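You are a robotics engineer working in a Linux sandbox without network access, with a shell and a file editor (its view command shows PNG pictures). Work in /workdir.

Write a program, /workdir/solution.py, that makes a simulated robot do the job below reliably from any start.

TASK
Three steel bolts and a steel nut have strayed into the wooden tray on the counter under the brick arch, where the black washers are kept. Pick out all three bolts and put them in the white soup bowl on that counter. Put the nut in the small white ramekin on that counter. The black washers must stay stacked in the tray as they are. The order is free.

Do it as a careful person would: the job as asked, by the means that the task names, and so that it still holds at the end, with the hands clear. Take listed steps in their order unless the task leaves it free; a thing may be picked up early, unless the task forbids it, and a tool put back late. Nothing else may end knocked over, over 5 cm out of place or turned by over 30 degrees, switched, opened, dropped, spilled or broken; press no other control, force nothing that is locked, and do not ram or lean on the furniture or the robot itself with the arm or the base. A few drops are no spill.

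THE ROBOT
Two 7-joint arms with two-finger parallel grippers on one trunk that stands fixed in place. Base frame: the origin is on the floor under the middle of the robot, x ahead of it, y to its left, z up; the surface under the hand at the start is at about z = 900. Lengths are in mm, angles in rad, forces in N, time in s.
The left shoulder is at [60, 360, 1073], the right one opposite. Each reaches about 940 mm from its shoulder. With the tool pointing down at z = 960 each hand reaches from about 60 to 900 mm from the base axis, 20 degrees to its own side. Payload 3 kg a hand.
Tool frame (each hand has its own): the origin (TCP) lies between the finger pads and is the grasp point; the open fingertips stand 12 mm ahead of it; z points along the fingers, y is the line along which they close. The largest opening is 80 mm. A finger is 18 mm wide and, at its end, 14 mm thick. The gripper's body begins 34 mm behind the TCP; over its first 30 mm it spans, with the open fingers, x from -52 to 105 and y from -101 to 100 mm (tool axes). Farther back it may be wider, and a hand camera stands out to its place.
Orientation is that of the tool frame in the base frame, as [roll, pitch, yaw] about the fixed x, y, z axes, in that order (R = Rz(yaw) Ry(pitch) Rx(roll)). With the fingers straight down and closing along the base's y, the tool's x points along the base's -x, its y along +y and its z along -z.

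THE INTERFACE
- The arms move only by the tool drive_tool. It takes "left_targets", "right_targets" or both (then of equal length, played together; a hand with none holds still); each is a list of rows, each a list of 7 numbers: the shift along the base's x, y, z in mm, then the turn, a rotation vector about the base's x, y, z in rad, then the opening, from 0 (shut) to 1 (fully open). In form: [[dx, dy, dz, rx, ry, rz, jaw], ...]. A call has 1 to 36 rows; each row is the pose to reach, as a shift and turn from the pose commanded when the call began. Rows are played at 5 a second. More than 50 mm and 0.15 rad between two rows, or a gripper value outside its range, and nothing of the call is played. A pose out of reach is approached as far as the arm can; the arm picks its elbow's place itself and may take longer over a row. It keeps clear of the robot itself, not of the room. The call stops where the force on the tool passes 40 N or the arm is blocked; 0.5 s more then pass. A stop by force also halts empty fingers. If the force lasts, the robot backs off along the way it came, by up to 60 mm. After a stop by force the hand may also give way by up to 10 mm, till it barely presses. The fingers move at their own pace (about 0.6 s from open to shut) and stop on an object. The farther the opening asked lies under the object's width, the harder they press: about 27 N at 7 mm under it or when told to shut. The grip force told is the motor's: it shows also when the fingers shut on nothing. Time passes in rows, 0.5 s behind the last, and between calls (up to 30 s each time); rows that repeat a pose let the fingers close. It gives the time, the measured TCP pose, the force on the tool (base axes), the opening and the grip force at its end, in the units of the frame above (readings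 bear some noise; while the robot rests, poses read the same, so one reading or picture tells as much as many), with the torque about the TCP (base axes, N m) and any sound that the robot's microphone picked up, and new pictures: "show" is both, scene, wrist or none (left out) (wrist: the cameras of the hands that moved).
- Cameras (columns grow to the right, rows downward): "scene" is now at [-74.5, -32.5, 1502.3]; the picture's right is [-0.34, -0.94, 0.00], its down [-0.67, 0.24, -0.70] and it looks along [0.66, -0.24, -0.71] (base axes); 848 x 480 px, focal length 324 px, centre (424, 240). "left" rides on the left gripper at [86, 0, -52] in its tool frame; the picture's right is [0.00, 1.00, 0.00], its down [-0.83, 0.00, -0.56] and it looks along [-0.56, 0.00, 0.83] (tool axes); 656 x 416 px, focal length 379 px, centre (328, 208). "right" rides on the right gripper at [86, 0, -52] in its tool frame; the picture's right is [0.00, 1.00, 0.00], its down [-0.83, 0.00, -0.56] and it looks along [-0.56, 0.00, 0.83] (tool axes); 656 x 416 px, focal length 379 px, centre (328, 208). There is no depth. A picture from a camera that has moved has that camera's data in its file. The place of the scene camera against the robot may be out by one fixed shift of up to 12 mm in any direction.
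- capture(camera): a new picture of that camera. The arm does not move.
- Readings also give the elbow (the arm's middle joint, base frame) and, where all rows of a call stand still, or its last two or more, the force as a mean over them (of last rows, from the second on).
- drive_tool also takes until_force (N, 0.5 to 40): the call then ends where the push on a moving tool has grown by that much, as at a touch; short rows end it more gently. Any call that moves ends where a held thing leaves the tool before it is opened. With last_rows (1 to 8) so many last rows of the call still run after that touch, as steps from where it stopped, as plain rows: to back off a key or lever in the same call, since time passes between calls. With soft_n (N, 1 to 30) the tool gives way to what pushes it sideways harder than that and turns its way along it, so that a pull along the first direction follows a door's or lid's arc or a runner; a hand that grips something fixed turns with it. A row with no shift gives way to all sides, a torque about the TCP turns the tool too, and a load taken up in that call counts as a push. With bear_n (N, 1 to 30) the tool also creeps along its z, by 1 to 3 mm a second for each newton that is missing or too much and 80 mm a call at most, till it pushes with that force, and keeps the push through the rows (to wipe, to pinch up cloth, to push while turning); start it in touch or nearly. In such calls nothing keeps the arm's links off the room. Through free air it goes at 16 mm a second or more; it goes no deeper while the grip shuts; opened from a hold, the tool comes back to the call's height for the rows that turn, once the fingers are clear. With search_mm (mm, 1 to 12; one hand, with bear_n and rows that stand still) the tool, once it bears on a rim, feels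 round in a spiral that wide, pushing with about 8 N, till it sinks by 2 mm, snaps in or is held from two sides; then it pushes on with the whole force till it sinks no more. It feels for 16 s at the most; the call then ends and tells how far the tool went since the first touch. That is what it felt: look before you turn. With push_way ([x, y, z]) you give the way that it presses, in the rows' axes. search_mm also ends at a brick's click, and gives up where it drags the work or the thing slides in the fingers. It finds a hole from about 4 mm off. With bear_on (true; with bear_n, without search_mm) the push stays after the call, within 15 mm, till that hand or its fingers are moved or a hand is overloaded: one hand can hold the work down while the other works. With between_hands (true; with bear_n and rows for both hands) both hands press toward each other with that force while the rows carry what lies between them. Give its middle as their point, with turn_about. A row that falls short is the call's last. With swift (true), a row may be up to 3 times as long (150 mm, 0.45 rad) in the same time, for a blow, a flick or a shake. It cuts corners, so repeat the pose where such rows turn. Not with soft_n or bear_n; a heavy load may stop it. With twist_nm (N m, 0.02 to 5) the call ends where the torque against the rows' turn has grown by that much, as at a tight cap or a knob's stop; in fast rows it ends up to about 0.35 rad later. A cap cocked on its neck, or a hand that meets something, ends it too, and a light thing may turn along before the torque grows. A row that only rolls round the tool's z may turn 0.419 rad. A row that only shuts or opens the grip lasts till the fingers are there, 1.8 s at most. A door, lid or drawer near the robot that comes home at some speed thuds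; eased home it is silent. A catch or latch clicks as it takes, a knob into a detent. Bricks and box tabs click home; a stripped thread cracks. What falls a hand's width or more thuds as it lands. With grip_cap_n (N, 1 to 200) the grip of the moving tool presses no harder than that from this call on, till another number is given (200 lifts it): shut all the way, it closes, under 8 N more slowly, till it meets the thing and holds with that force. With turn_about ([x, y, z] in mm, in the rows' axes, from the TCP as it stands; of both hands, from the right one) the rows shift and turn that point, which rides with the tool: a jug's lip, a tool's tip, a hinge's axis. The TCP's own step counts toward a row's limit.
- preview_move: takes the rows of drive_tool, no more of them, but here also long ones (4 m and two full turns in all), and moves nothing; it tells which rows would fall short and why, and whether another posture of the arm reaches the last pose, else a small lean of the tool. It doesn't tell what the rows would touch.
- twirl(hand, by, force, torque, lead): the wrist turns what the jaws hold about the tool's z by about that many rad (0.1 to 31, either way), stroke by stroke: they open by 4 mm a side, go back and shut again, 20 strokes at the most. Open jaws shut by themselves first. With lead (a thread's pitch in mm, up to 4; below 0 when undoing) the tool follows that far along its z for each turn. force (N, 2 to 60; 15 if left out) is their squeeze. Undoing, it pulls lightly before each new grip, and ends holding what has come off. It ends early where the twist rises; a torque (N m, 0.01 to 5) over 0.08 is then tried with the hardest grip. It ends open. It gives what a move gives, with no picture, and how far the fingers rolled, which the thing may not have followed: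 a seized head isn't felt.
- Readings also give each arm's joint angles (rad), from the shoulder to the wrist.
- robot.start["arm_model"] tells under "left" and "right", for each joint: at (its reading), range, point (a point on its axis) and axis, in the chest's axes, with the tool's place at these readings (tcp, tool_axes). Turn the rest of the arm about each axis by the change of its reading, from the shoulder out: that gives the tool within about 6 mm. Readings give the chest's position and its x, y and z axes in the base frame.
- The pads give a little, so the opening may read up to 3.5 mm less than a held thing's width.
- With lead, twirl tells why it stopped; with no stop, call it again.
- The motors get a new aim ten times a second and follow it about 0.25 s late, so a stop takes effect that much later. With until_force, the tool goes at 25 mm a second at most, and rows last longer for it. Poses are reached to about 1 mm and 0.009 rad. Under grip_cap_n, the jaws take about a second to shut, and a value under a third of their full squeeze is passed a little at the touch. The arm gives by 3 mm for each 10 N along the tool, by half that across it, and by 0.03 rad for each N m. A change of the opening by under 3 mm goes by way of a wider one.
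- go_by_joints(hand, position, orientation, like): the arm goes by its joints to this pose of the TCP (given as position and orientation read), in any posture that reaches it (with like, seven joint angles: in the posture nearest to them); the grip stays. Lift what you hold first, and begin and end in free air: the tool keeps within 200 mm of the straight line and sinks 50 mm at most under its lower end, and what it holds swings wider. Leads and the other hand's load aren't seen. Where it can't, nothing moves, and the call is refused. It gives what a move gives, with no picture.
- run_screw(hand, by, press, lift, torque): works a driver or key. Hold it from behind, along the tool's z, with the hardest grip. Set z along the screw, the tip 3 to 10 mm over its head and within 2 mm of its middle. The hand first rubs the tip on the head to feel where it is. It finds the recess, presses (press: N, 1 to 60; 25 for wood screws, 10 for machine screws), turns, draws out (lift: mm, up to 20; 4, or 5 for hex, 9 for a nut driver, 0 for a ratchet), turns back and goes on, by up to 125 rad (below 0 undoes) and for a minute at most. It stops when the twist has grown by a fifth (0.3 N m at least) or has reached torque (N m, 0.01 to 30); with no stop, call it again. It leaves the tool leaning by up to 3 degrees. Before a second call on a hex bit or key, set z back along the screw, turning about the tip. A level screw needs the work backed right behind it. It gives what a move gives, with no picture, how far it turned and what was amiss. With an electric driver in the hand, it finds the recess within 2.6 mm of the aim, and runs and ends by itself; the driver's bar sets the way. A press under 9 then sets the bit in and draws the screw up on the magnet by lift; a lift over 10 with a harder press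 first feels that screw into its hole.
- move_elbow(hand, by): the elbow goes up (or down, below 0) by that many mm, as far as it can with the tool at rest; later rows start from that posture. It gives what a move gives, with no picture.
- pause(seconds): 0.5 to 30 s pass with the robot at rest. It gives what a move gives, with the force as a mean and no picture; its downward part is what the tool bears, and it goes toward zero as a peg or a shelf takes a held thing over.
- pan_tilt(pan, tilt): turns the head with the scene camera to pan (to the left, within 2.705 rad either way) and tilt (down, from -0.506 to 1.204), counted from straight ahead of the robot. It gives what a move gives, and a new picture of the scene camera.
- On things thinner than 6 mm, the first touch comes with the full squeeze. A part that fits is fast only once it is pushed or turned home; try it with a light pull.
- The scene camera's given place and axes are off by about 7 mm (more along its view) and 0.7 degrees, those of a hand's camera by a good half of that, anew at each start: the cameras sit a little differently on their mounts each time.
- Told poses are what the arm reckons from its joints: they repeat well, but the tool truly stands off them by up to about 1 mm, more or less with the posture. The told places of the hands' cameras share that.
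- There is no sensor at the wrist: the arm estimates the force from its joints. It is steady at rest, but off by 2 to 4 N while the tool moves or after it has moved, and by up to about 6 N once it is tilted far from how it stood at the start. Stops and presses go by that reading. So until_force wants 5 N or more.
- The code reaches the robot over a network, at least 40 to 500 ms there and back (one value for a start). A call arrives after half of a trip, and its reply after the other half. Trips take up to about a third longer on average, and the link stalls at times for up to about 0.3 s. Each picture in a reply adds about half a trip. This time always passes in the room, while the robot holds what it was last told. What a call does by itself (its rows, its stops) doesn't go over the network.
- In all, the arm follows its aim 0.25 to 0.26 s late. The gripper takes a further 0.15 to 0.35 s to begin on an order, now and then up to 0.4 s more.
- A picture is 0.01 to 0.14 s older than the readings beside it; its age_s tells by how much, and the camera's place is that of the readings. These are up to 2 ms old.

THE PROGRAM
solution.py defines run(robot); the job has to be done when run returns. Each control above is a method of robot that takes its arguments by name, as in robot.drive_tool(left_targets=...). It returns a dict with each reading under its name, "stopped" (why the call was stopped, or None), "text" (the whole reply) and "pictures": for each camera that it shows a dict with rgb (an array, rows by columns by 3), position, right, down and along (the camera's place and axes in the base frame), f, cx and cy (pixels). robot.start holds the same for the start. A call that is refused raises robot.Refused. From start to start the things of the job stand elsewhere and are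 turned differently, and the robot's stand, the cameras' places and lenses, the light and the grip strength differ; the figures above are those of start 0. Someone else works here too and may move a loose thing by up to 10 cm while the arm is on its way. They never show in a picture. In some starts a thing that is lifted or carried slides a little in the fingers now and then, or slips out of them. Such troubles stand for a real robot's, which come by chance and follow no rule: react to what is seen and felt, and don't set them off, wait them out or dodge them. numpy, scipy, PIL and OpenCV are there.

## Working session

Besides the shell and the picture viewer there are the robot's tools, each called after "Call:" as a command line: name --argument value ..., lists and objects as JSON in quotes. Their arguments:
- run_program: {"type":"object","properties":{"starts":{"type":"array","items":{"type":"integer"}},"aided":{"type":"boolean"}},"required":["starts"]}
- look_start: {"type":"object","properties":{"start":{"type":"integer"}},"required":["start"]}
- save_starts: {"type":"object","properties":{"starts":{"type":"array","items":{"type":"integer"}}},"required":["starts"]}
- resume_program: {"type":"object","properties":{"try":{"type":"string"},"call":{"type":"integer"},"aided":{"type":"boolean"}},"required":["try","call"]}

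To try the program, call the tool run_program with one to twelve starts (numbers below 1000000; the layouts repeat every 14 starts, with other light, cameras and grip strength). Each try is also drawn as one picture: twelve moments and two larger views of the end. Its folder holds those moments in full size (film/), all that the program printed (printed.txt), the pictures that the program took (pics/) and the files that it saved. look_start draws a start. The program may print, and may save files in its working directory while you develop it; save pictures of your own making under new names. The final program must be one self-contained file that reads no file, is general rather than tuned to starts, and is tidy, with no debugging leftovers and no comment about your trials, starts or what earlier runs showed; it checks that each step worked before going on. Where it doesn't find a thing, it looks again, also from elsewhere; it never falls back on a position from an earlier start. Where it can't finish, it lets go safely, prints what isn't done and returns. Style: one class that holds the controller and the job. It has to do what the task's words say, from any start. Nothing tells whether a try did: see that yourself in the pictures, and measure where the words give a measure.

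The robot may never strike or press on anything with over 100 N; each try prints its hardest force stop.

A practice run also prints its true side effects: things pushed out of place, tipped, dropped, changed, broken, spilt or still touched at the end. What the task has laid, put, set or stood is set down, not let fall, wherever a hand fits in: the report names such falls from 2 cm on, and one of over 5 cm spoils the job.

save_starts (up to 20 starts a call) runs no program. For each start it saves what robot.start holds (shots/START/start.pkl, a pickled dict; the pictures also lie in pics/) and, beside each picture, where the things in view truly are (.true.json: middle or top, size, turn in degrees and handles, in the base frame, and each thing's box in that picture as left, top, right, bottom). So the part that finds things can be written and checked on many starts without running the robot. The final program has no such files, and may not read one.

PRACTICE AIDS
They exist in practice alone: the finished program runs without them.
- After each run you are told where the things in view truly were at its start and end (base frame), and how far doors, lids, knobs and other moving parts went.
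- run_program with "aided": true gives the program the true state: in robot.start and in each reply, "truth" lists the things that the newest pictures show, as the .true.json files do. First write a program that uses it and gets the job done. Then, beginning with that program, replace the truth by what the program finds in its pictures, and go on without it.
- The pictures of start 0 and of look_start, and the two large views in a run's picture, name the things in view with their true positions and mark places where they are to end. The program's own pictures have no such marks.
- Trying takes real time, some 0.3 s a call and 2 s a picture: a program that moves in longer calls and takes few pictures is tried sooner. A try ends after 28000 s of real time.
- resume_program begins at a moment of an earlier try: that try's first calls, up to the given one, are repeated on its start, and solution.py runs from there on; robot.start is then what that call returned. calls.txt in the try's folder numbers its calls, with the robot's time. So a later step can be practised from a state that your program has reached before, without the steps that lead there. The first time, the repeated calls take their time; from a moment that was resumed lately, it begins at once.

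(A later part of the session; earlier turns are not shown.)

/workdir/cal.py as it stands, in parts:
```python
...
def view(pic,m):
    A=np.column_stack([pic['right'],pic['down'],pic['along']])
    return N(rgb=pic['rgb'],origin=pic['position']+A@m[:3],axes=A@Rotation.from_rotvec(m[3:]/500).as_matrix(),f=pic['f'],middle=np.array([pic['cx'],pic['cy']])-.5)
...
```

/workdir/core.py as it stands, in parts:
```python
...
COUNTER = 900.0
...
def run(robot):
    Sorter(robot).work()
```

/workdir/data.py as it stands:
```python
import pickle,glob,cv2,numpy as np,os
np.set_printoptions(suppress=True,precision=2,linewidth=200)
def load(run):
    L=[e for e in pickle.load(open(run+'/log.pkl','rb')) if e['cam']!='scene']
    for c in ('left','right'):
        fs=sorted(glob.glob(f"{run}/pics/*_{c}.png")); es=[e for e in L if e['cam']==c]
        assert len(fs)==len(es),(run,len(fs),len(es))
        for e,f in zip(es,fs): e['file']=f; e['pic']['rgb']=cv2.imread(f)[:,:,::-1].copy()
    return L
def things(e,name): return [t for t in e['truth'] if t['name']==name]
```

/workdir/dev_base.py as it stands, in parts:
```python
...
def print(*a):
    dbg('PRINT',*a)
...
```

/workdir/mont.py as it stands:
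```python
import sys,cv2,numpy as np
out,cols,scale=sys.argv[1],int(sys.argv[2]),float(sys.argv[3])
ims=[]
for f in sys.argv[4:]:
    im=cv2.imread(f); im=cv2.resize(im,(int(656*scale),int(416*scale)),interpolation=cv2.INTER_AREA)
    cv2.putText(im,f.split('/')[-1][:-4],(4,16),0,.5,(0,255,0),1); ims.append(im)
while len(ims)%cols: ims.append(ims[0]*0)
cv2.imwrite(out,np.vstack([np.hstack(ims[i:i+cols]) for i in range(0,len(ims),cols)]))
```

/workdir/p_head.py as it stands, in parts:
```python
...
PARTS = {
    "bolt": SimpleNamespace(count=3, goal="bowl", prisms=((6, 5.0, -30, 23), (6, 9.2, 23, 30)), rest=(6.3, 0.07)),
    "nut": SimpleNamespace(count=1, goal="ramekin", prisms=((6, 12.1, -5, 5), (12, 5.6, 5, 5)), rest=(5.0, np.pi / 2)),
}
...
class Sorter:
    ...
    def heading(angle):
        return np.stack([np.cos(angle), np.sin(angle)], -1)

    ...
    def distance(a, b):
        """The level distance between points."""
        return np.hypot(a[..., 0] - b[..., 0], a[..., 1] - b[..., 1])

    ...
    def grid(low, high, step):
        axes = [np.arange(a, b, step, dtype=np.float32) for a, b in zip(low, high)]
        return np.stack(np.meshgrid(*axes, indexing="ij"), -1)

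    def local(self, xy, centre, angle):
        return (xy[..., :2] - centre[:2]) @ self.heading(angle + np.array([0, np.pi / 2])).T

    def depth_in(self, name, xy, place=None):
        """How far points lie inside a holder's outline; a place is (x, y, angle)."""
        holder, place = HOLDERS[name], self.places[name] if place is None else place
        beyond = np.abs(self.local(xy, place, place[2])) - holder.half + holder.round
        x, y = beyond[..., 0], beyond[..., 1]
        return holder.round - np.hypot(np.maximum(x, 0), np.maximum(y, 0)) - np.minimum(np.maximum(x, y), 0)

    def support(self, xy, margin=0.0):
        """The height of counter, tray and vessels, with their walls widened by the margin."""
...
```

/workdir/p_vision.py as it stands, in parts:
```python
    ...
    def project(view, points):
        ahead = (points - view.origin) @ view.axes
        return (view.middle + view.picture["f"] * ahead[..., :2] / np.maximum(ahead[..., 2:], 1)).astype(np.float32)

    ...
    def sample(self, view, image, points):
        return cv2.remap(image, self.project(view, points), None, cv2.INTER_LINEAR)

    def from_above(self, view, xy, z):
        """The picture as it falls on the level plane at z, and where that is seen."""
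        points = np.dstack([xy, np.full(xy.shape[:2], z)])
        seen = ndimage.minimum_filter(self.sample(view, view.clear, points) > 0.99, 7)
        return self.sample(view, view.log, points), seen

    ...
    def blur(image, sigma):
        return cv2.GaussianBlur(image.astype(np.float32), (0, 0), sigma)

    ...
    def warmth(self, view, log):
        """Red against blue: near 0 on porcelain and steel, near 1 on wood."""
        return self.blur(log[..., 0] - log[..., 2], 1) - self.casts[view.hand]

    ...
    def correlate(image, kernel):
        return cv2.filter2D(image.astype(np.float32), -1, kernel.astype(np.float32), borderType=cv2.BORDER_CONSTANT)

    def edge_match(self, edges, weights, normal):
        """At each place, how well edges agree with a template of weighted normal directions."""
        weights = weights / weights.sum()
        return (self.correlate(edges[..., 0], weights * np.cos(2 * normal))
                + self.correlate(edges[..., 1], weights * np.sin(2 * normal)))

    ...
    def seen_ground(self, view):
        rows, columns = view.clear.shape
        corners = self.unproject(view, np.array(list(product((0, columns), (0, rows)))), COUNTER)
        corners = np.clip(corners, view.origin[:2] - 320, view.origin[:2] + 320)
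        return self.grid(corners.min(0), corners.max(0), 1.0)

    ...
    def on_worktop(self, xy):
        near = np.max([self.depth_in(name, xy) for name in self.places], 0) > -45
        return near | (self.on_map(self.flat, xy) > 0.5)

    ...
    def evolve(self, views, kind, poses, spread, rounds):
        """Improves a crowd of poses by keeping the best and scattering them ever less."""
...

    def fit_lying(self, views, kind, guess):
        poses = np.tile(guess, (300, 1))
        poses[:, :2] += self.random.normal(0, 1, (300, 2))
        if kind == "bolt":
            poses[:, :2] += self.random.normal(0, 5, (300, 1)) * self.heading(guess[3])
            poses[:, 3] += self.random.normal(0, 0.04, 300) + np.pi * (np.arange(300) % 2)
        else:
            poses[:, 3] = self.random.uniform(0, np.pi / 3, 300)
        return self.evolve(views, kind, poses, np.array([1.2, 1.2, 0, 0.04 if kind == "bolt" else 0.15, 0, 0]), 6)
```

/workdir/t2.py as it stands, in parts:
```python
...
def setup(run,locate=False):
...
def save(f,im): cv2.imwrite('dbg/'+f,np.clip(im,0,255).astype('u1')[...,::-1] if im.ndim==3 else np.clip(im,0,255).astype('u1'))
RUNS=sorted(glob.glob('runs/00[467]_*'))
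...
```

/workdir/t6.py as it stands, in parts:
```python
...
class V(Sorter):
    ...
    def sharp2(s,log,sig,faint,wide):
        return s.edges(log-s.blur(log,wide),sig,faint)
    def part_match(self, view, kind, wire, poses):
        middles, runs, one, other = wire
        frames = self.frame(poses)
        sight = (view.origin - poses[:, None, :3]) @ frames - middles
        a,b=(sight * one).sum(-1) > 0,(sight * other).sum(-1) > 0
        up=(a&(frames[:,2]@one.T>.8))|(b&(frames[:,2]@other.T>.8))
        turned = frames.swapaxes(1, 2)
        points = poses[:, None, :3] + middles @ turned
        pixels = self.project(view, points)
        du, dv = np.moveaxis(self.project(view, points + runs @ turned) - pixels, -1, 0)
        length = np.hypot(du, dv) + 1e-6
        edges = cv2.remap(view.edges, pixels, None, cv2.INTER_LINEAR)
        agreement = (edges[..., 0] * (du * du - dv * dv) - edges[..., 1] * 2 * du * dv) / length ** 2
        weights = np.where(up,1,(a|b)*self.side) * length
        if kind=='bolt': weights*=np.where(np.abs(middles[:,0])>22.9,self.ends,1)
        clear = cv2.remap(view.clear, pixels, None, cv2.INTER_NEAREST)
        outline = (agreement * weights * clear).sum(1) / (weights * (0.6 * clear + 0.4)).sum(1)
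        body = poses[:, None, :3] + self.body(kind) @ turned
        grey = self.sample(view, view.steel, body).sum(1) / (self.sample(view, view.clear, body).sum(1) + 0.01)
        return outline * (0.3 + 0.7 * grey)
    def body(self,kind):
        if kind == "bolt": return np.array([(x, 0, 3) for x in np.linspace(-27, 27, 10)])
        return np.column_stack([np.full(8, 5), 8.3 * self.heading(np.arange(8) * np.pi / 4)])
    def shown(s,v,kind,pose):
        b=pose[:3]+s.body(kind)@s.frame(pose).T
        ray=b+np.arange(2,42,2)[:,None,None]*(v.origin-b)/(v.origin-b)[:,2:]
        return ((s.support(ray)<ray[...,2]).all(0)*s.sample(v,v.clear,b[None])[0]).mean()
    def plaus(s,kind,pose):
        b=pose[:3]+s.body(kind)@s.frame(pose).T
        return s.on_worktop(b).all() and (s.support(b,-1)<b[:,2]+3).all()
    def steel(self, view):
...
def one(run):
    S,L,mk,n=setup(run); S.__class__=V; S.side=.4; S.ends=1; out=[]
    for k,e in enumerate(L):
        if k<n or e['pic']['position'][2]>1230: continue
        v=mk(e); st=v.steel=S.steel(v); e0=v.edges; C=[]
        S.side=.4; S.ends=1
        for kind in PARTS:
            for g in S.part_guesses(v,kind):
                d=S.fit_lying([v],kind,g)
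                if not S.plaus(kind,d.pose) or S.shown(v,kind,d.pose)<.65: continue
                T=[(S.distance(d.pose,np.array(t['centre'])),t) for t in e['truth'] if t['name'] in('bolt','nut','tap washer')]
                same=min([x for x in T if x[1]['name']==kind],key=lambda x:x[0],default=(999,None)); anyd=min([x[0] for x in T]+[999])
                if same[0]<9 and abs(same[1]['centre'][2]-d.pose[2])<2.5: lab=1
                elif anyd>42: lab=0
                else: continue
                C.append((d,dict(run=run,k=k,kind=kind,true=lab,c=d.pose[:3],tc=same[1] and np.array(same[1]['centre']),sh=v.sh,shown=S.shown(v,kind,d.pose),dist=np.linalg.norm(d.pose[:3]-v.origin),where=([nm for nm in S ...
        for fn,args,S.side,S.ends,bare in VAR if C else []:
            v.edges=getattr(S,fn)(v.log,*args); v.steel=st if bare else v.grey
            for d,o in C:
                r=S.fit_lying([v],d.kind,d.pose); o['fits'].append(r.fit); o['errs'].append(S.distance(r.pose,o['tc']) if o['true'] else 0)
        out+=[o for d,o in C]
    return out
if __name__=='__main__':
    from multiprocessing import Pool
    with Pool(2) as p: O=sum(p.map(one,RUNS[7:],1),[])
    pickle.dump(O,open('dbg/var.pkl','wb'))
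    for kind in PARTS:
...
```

```bash
cd /workdir && cat > t4.py <<'E'
from t2 import *
O=pickle.load(open('dbg/var.pkl','rb')); i=int(sys.argv[1])
A=[]
for kind in PARTS:
    A+=sorted([o for o in O if o['kind']==kind and not o['true']],key=lambda o:-o['fits'][i])[:16 if kind=='bolt' else 8]
    A+=sorted([o for o in O if o['kind']==kind and o['true'] and o['dist']<330 and o['shown']>.9],key=lambda o:o['fits'][i])[:8]
cache={}; ims=[]
for o in A:
    if o['run'] not in cache: cache={o['run']:setup(o['run'])}
    S,L,mk,n=cache[o['run']]; v=mk(L[o['k']])
    p=S.project(v,o['c']); r=int(379*45/o['dist'])
    a=cv2.resize(cv2.getRectSubPix(v.picture['rgb'],(2*r,2*r),tuple(map(float,p))),(180,180))
    cv2.putText(a,'%s %d %.2f %d'%(o['run'][-2:],o['k'],o['fits'][i],o['dist']),(2,12),0,.45,(0,255,0),1); cv2.circle(a,(90,90),2,(255,0,0))
    ims.append(a)
save('a.png',np.vstack([np.hstack(ims[i:i+8]) for i in range(0,40,8)]))
print(np.percentile([np.abs(o['sh']).max() for o in O],[50,80,95]))
E
python3 t4.py 5
```

```text
[1. 1. 2.]
```

View /workdir/dbg/a.png

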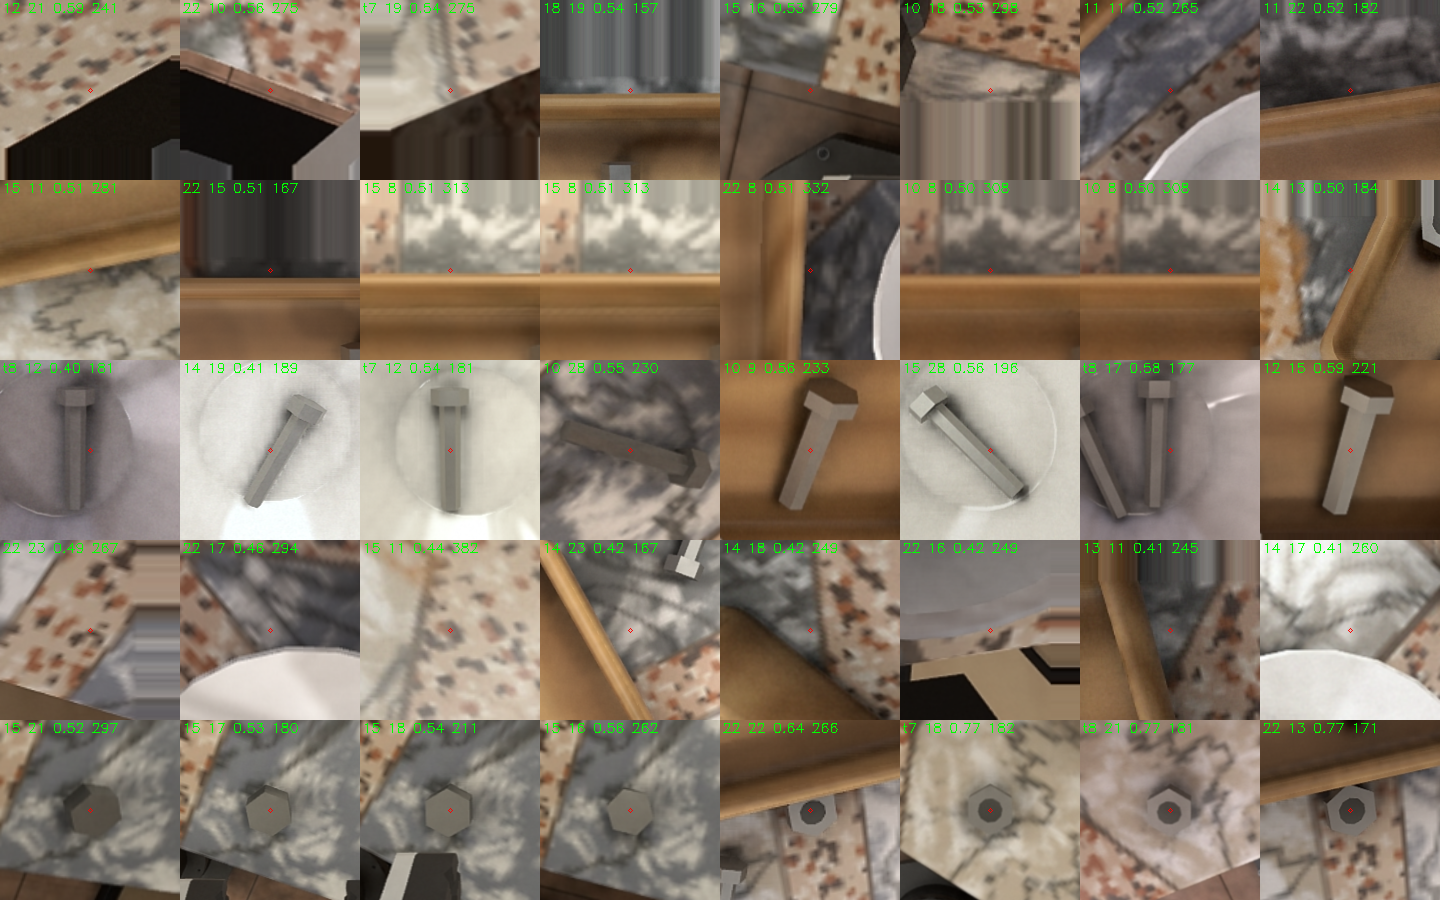

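```bash
cd /workdir && python3 - <<'E'
s=open('t6.py').read()
s=s.replace("if kind=='bolt': weights*=np.where(np.abs(middles[:,0])>22.9,self.ends,1)",
"""if kind=='bolt': weights*=np.where(np.abs(runs[:,0])<.1,self.ends*~((middles[:,0]>0)&(np.hypot(middles[:,1],middles[:,2])<6)),1)
        else: weights*=np.where(np.hypot(middles[:,1],middles[:,2])<6,.4,1)""")
s=s.replace("        return outline * (0.3 + 0.7 * grey)","""        tone=self.sample(view,view.tone,body)
        rough=np.sort(np.abs(np.diff(tone,axis=1)),1)[:,:-2].mean(1)
        return outline * (0.3 + 0.7 * grey)/(1+(rough/self.pl)**2)""")
s=s.replace("v=mk(e); st=v.steel=S.steel(v); e0=v.edges; C=[]\n        S.side=.4; S.ends=1","v=mk(e); v.grey=v.steel=np.clip((0.6 - S.warmth(v, v.log)) / 0.3, 0, 1)* v.clear; v.tone=S.blur(v.log.mean(-1),.8); C=[]; v.edges=S.sharp2(v.log,1,.008,3)\n        S.side=.4; S.ends=3; S.pl=.2")
s=s.replace("for fn,args,S.side,S.ends,bare in","for fn,args,S.side,S.ends,S.pl in").replace("; v.steel=st if bare else v.grey","").replace("sh=v.sh,","sh=0,")
s=s.replace("    def body(self,kind):","""    def fit_lying(self, views, kind, guess):
        poses = np.tile(guess, (600, 1))
        poses[:, :2] += self.random.normal(0, 2.5, (600, 2))
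        if kind == "bolt":
            poses[:, :2] += self.random.normal(0, 5, (600, 1)) * self.heading(guess[3])
            poses[:, 3] += self.random.normal(0, 0.03, 600) + np.pi * (np.arange(600) % 2)
        else:
            poses[:, 3] = self.random.uniform(0, np.pi / 3, 600)
        return self.evolve(views, kind, poses, np.array([1.5, 1.5, 0, 0.04 if kind == "bolt" else 0.15, 0, 0]), 7)
    def body(self,kind):""")
s=s.replace("        out+=[o for d,o in C]","""        out+=[o for d,o in C]
        for kind in PARTS:
            for t in things(e,kind):
                c=np.array(t['centre']); p=np.array([*c,np.radians(t['yaw']),PARTS[kind].rest[1],0])
                if abs(c[2]-min(S.support(c),906)-PARTS[kind].rest[0])<2.5 and np.linalg.norm(c-v.origin)<330 and S.shown(v,kind,p)>.9 and not any(o['true'] and o['kind']==kind and S.distance(o['tc'],c)<1 for d,o in C): print('MISS',run,k,kind,c,[nm for nm in S.places if S.depth_in(nm,c)>0])""")
open('t6.py','w').write(s)
E
cat > var.txt <<'E'
[('sharp2',(1.0,.008,3),.4,3,9),('sharp2',(1.0,.008,3),.4,3,.2),('sharp2',(1.0,.008,3),.4,3,.12),('sharp2',(1.0,.008,3),.25,4,.12),('sharp2',(1.3,.006,4),.4,3,.12)]
E
time OMP_NUM_THREADS=1 python3 t6.py
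```

```text
MISS runs/006_start8 26 bolt [647. -85. 913.] ['bowl']
MISS runs/007_start13 26 bolt [612.  17. 906.] []
MISS runs/007_start13 27 bolt [612.  17. 906.] []
MISS runs/007_start15 16 nut [ 621. -165.  905.] []
MISS runs/007_start15 17 nut [ 621. -165.  905.] []
MISS runs/007_start15 18 nut [ 621. -165.  905.] []
MISS runs/007_start15 21 nut [ 621. -165.  905.] []
MISS runs/007_start22 22 bolt [538. 142. 906.] []
MISS runs/006_start7 15 bolt [ 698. -206.  911.] ['bowl']
MISS runs/006_start7 24 bolt [ 703. -181.  911.] ['bowl']
MISS runs/006_start7 24 bolt [ 699. -205.  911.] ['bowl']
MISS runs/007_start10 11 bolt [692. -83. 906.] []
MISS runs/007_start10 19 bolt [692. -83. 906.] []
MISS runs/007_start10 21 bolt [692. -83. 906.] []
MISS runs/007_start10 26 bolt [692. -83. 906.] []
MISS runs/007_start10 26 bolt [ 714. -188.  906.] []
MISS runs/007_start10 28 bolt [ 714. -188.  906.] []
MISS runs/007_start14 19 bolt [ 773. -219.  911.] ['bowl']
MISS runs/007_start14 22 bolt [904. 198. 906.] []
MISS runs/007_start18 21 bolt [ 639. -201.  911.] ['bowl']
MISS runs/007_start18 23 bolt [ 639. -201.  911.] ['bowl']
bolt ('sharp2', (1.0, 0.008, 3), 0.4, 3, 9)  | tray T[0.65 0.72 0.81] e[2.8] F[0.24 0.17] | coun T[0.39 0.69 0.75] e[2.4] F[0.55 0.51] | bowl T[0.39 0.6  0.75] e[5.] F[]
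bolt ('sharp2', (1.0, 0.008, 3), 0.4, 3, 0.2)  | tray T[0.63 0.71 0.8 ] e[2.8] F[0.24 0.17] | coun T[0.39 0.67 0.73] e[2.3] F[0.47 0.46] | bowl T[0.39 0.59 0.73] e[5.1] F[]
bolt ('sharp2', (1.0, 0.008, 3), 0.4, 3, 0.12)  | tray T[0.61 0.7  0.78] e[2.8] F[0.24 0.17] | coun T[0.31 0.64 0.72] e[2.4] F[0.46 0.43] | bowl T[0.39 0.58 0.72] e[5.1] F[]
bolt ('sharp2', (1.0, 0.008, 3), 0.25, 4, 0.12)  | tray T[0.59 0.7  0.8 ] e[2.9] F[0.27 0.19] | coun T[0.32 0.65 0.74] e[2.4] F[0.48 0.43] | bowl T[0.41 0.55 0.74] e[5.1] F[]
bolt ('sharp2', (1.3, 0.006, 4), 0.4, 3, 0.12)  | tray T[0.61 0.72 0.8 ] e[2.9] F[0.29 0.18] | coun T[0.37 0.65 0.73] e[2.7] F[0.52 0.45] | bowl T[0.41 0.55 0.72] e[5.] F[]
nut ('sharp2', (1.0, 0.008, 3), 0.4, 3, 9)  | tray T[0.77 0.82 0.9 ] e[4.1] F[] | coun T[0.73 0.73 0.78] e[1.3] F[0.53 0.49] | bowl T[0.94 0.94 0.95] e[0.6] F[]
nut ('sharp2', (1.0, 0.008, 3), 0.4, 3, 0.2)  | tray T[0.75 0.81 0.9 ] e[3.9] F[] | coun T[0.73 0.73 0.78] e[1.4] F[0.45 0.43] | bowl T[0.94 0.94 0.95] e[0.6] F[]
nut ('sharp2', (1.0, 0.008, 3), 0.4, 3, 0.12)  | tray T[0.74 0.79 0.89] e[4.] F[] | coun T[0.7  0.72 0.78] e[1.4] F[0.44 0.42] | bowl T[0.93 0.93 0.94] e[0.6] F[]
nut ('sharp2', (1.0, 0.008, 3), 0.25, 4, 0.12)  | tray T[0.76 0.82 0.91] e[4.] F[] | coun T[0.71 0.72 0.79] e[1.3] F[0.47 0.44] | bowl T[0.93 0.94 0.94] e[0.6] F[]
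nut ('sharp2', (1.3, 0.006, 4), 0.4, 3, 0.12)  | tray T[0.77 0.83 0.91] e[4.] F[] | coun T[0.7  0.75 0.79] e[1.3] F[0.5  0.48] | bowl T[0.95 0.95 0.95] e[0.6] F[]
real	4m34.593s
user	8m47.600s
sys	0m0.860s
```

```bash
cd /workdir && cat > t7.py <<'E'
from t6 import *
def guesses(self,view,kind,faint,hp,wg,wa,wp,mode):
    xy, level = self.seen_ground(view), COUNTER + 12
    log, seen = self.from_above(view, xy, level)
    edges = self.edges(log-self.blur(log,hp), 0.6, faint) * seen[..., None]
    steel = self.sample(view, view.steel, np.dstack([xy, np.full(seen.shape, level)]))
    patch, maps = self.grid((-38, -38), (39, 39), 1.0), []
    angles = np.arange(0, np.pi, np.pi / 40) if kind == "bolt" else np.arange(0,np.pi/3,np.pi/15)
    busy=np.linalg.norm(edges,axis=-1)
    for angle in angles:
        along, across = np.moveaxis(self.local(patch, np.zeros(2), angle), -1, 0)
        if kind == "bolt":
            outside, normal = np.maximum(np.abs(along) - 30, np.abs(across) - 3), angle + np.pi / 2
            lines = (np.exp(-(np.abs(across) - 2.5) ** 2 / 1)+.5*np.exp(-(np.abs(across) - 5) ** 2 / 2) if mode else 1.*(np.abs(across)<5)) * (np.abs(along) < 25)
            m=0
        else:
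            normal=np.round((np.arctan2(across,along)-np.pi/6)/(np.pi/3))*np.pi/3+np.pi/6
            outside = along*np.cos(normal)+across*np.sin(normal)-10.5; normal=normal+angle
            lines = np.exp(-outside ** 2 / 1)
            m=-wp*self.correlate(busy,(np.abs(outside+2.6)<.8)/(np.abs(outside+2.6)<.8).sum())
        body, around = outside < 0, (outside > 4) & (outside < 8)
        maps.append(m+self.edge_match(edges, lines, normal)+ self.correlate(steel, wg * body / body.sum() - wa * around / around.sum()))
    merit = np.max(maps, 0) * seen * self.on_worktop(xy)*(self.support(xy)<level)
    peaks = np.argwhere((merit == ndimage.maximum_filter(merit, 11)) & (merit > 0.3))
    G=[]
    for i, j in sorted(peaks, key=lambda peak: -merit[tuple(peak)])[:80]:
        point, (height, slope) = np.array([*xy[i, j], level]), PARTS[kind].rest
        ray = (point - view.origin) / (level - view.origin[2])
        floor = min(self.support(point), COUNTER + 6)
        g=np.array([*(point + ray * (floor + height+4.6 - level))-[0,0,4.6], angles[np.argmax([m[i, j] for m in maps])], slope, 0])
        if self.plaus(kind,g) and self.shown(view,kind,g)>.6: G.append((merit[i,j],g))
        if len(G)>=30: break
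    return G
GV=eval(open('gvar.txt').read())
def one(run):
    S,L,mk,n=setup(run); S.__class__=V; out=[]
    for k,e in enumerate(L):
        if k<n or e['pic']['position'][2]>1230: continue
        v=mk(e); v.steel=np.clip((0.6 - S.warmth(v, v.log)) / 0.3, 0, 1)* v.clear
        for kind in PARTS:
            T=[]
            for t in things(e,kind):
                c=np.array(t['centre']); p=np.array([*c,np.radians(t['yaw']),PARTS[kind].rest[1],0])
                if abs(c[2]-min(S.support(c),906)-PARTS[kind].rest[0])<2.5 and np.linalg.norm(c-v.origin)<330 and S.shown(v,kind,p)>.9 and (S.depth_in('tray',c)<0 or k%6==0): T.append(p)
            if not T: continue
            R=[]
            for gv in GV:
                G=guesses(S,v,kind,*gv)
                R.append([next(((r,m) for r,(m,g) in enumerate(G) if (np.abs(S.local(g,p,p[3]))<[13 if kind=='bolt' else 5,5]).all()),(99,0)) for p in T])
            for p,r in zip(T,np.array(R).swapaxes(0,1)): out.append((run,k,kind,p,r))
    return out
if __name__=='__main__':
    from multiprocessing import Pool
    with Pool(2) as p: O=sum(p.map(one,RUNS[7:],1),[])
    for o in O:
        if o[4][:,0].min()>5: print(o[0],o[1],o[2],o[3][:3],o[4][:,0])
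    for kind in PARTS:
        R=np.array([o[4] for o in O if o[2]==kind])
        for i,gv in enumerate(GV): print(kind,gv,len(R),np.sort(R[:,i,0])[::-1][:14].astype(int),np.percentile(R[R[:,i,0]<99,i,1],[0,10,50]))
E
cat > gvar.txt <<'E'
[(.015,2.5,.4,.2,.3,1),(.015,2.5,.4,.2,0,0),(.008,2.5,.3,0,.3,1),(.008,1.5,.3,0,.6,0)]
E
time OMP_NUM_THREADS=1 python3 t7.py
```

```text
runs/006_start7 21 bolt [ 698. -206.  911.] [99 99 99 99]
runs/006_start7 24 bolt [ 703. -181.  911.] [99 99 99 99]
runs/006_start7 24 bolt [ 699. -205.  911.] [99 99 99 99]
runs/007_start10 26 bolt [692. -83. 906.] [29. 99. 24. 19.]
runs/007_start10 26 bolt [ 714. -188.  906.] [99. 99. 26. 99.]
runs/007_start10 28 bolt [ 714. -188.  906.] [17. 99. 13. 99.]
runs/007_start12 23 bolt [ 645. -429.  906.] [99 99 99 99]
runs/007_start13 26 bolt [612.  17. 906.] [12. 20.  9. 15.]
runs/007_start18 21 bolt [ 639. -201.  911.] [99 99 99 99]
runs/007_start18 22 bolt [ 639. -201.  911.] [99 99 99 99]
runs/007_start18 23 bolt [ 639. -201.  911.] [12. 99. 99. 99.]
runs/007_start18 26 bolt [ 639. -201.  911.] [99. 99. 99. 99.]
bolt (0.015, 2.5, 0.4, 0.2, 0.3, 1) 79 [99 99 99 99 99 99 99 99 99 99 99 29 27 17] [0.56 0.68 0.86]
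bolt (0.015, 2.5, 0.4, 0.2, 0, 0) 79 [99 99 99 99 99 99 99 99 99 99 99 99 99 99] [0.58 0.71 0.83]
bolt (0.008, 2.5, 0.3, 0, 0.3, 1) 79 [99 99 99 99 99 99 99 99 99 99 99 26 24 13] [0.77 0.83 0.99]
bolt (0.008, 1.5, 0.3, 0, 0.6, 0) 79 [99 99 99 99 99 99 99 99 99 99 99 99 99 19] [0.73 0.79 0.95]
nut (0.015, 2.5, 0.4, 0.2, 0.3, 1) 21 [0 0 0 0 0 0 0 0 0 0 0 0 0 0] [0.46 0.46 0.66]
nut (0.015, 2.5, 0.4, 0.2, 0, 0) 21 [1 0 0 0 0 0 0 0 0 0 0 0 0 0] [0.65 0.71 0.87]
nut (0.008, 2.5, 0.3, 0, 0.3, 1) 21 [0 0 0 0 0 0 0 0 0 0 0 0 0 0] [0.55 0.59 0.69]
nut (0.008, 1.5, 0.3, 0, 0.6, 0) 21 [99 99  1  1  1  0  0  0  0  0  0  0  0  0] [0.31 0.35 0.47]
real	3m22.995s
user	6m10.392s
sys	0m1.288s
```

```bash
cd /workdir && cat > show.py <<'E'
import sys,subprocess
from data import *
fs=[]
for a in sys.argv[3:]:
    r,k=a.split(':'); fs.append(load('runs/'+r)[int(k)]['file'])
subprocess.run(['python3','mont.py','dbg/m.png',sys.argv[1],sys.argv[2],*fs])
E
python3 show.py 3 .7 006_start7:21 006_start7:24 007_start10:26 007_start10:28 007_start12:23 007_start13:26 007_start18:21 007_start18:22 007_start18:26
```

```text
(no output)
```

View /workdir/dbg/m.png

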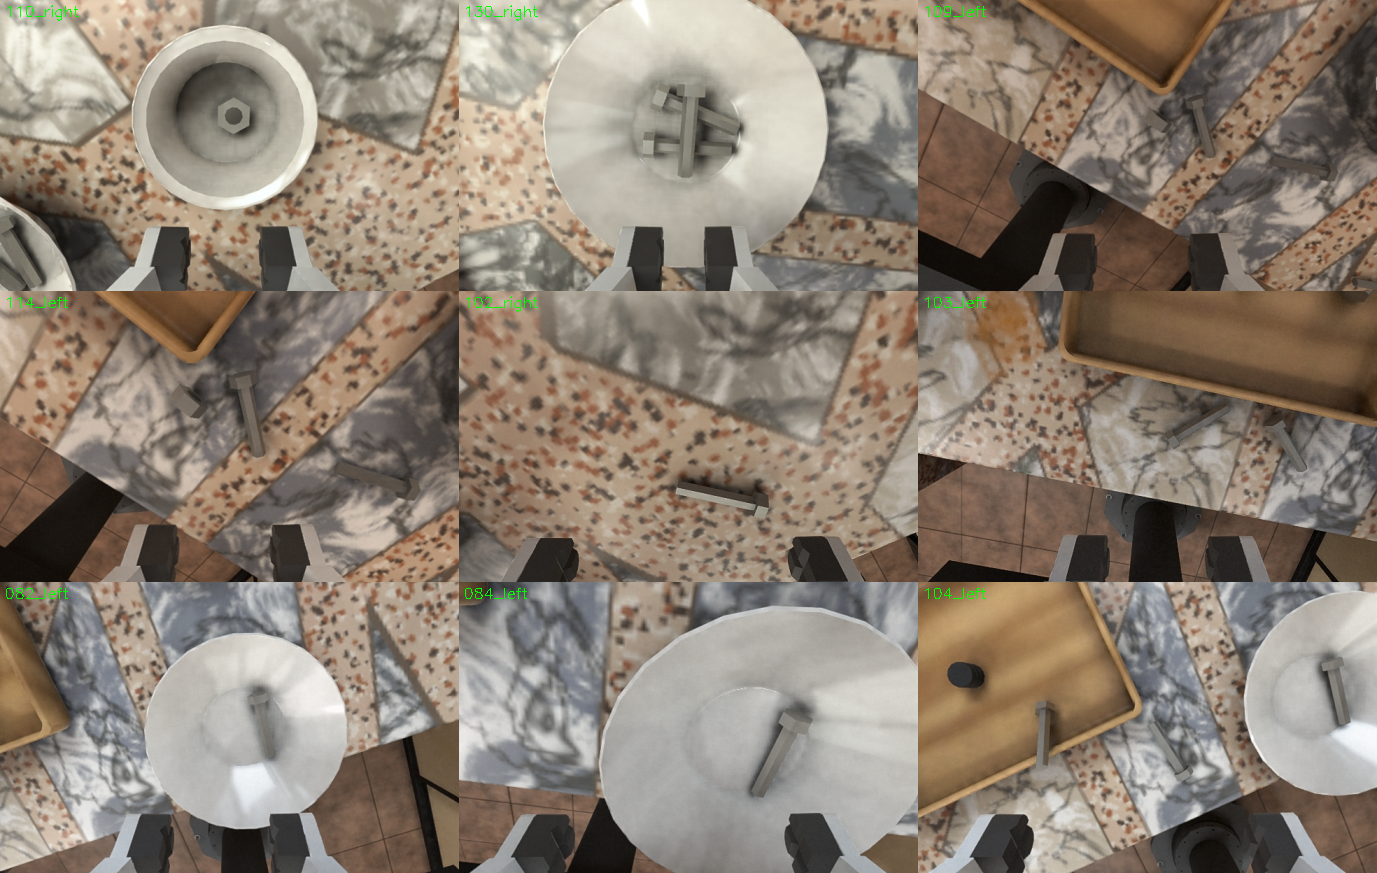

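```bash
cd /workdir && python3 - <<'E'
from data import *
import subprocess
fs=[]
for r in ('006_start2','006_start5','006_start7'):
    for e in load('runs/'+r):
        c=e['cam']
        if e['reading'][c+'_finger_force']>10: fs.append(e['file']); print(e['file'],e['reading'][c+'_position'],e['reading'][c+'_orientation'])
subprocess.run(['python3','mont.py','dbg/m.png','4','.55',*fs[:16]])
E
```

```text
runs/006_start2/pics/034_right.png [797.7, -97.8, 977.7] [3.142, -0.199, -0.002]
runs/006_start2/pics/073_right.png [798.1, -69.3, 978.6] [3.136, -0.204, -0.298]
runs/006_start2/pics/095_left.png [599.5, -15.0, 978.1] [3.14, 0.004, 0.602]
runs/006_start2/pics/117_right.png [729.5, -296.0, 977.7] [-3.135, 0.002, -0.593]
runs/006_start2/pics/137_left.png [785.8, -81.9, 977.6] [3.142, -0.295, -0.593]
runs/006_start5/pics/049_right.png [569.9, -385.3, 978.1] [-3.14, -0.002, 0.0]
runs/006_start5/pics/071_right.png [561.5, -405.6, 977.8] [-3.141, 0.004, 0.002]
runs/006_start5/pics/094_left.png [524.3, 150.8, 977.7] [3.141, 0.0, 0.595]
runs/006_start5/pics/116_right.png [801.5, -291.2, 977.4] [-3.138, -0.007, -0.593]
runs/006_start5/pics/137_right.png [559.1, -401.6, 978.3] [-3.138, -0.403, -1.206]
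runs/006_start7/pics/034_right.png [709.0, -181.2, 978.2] [3.141, -0.003, -0.005]
runs/006_start7/pics/056_right.png [699.9, -201.0, 978.2] [3.138, -0.002, -0.005]
runs/006_start7/pics/079_left.png [525.0, 150.8, 978.0] [-3.14, -0.002, 0.6]
runs/006_start7/pics/102_right.png [694.1, -400.1, 977.6] [3.138, -0.002, -0.599]
runs/006_start7/pics/122_right.png [706.0, -198.6, 977.8] [-3.138, -0.4, -1.503]
```

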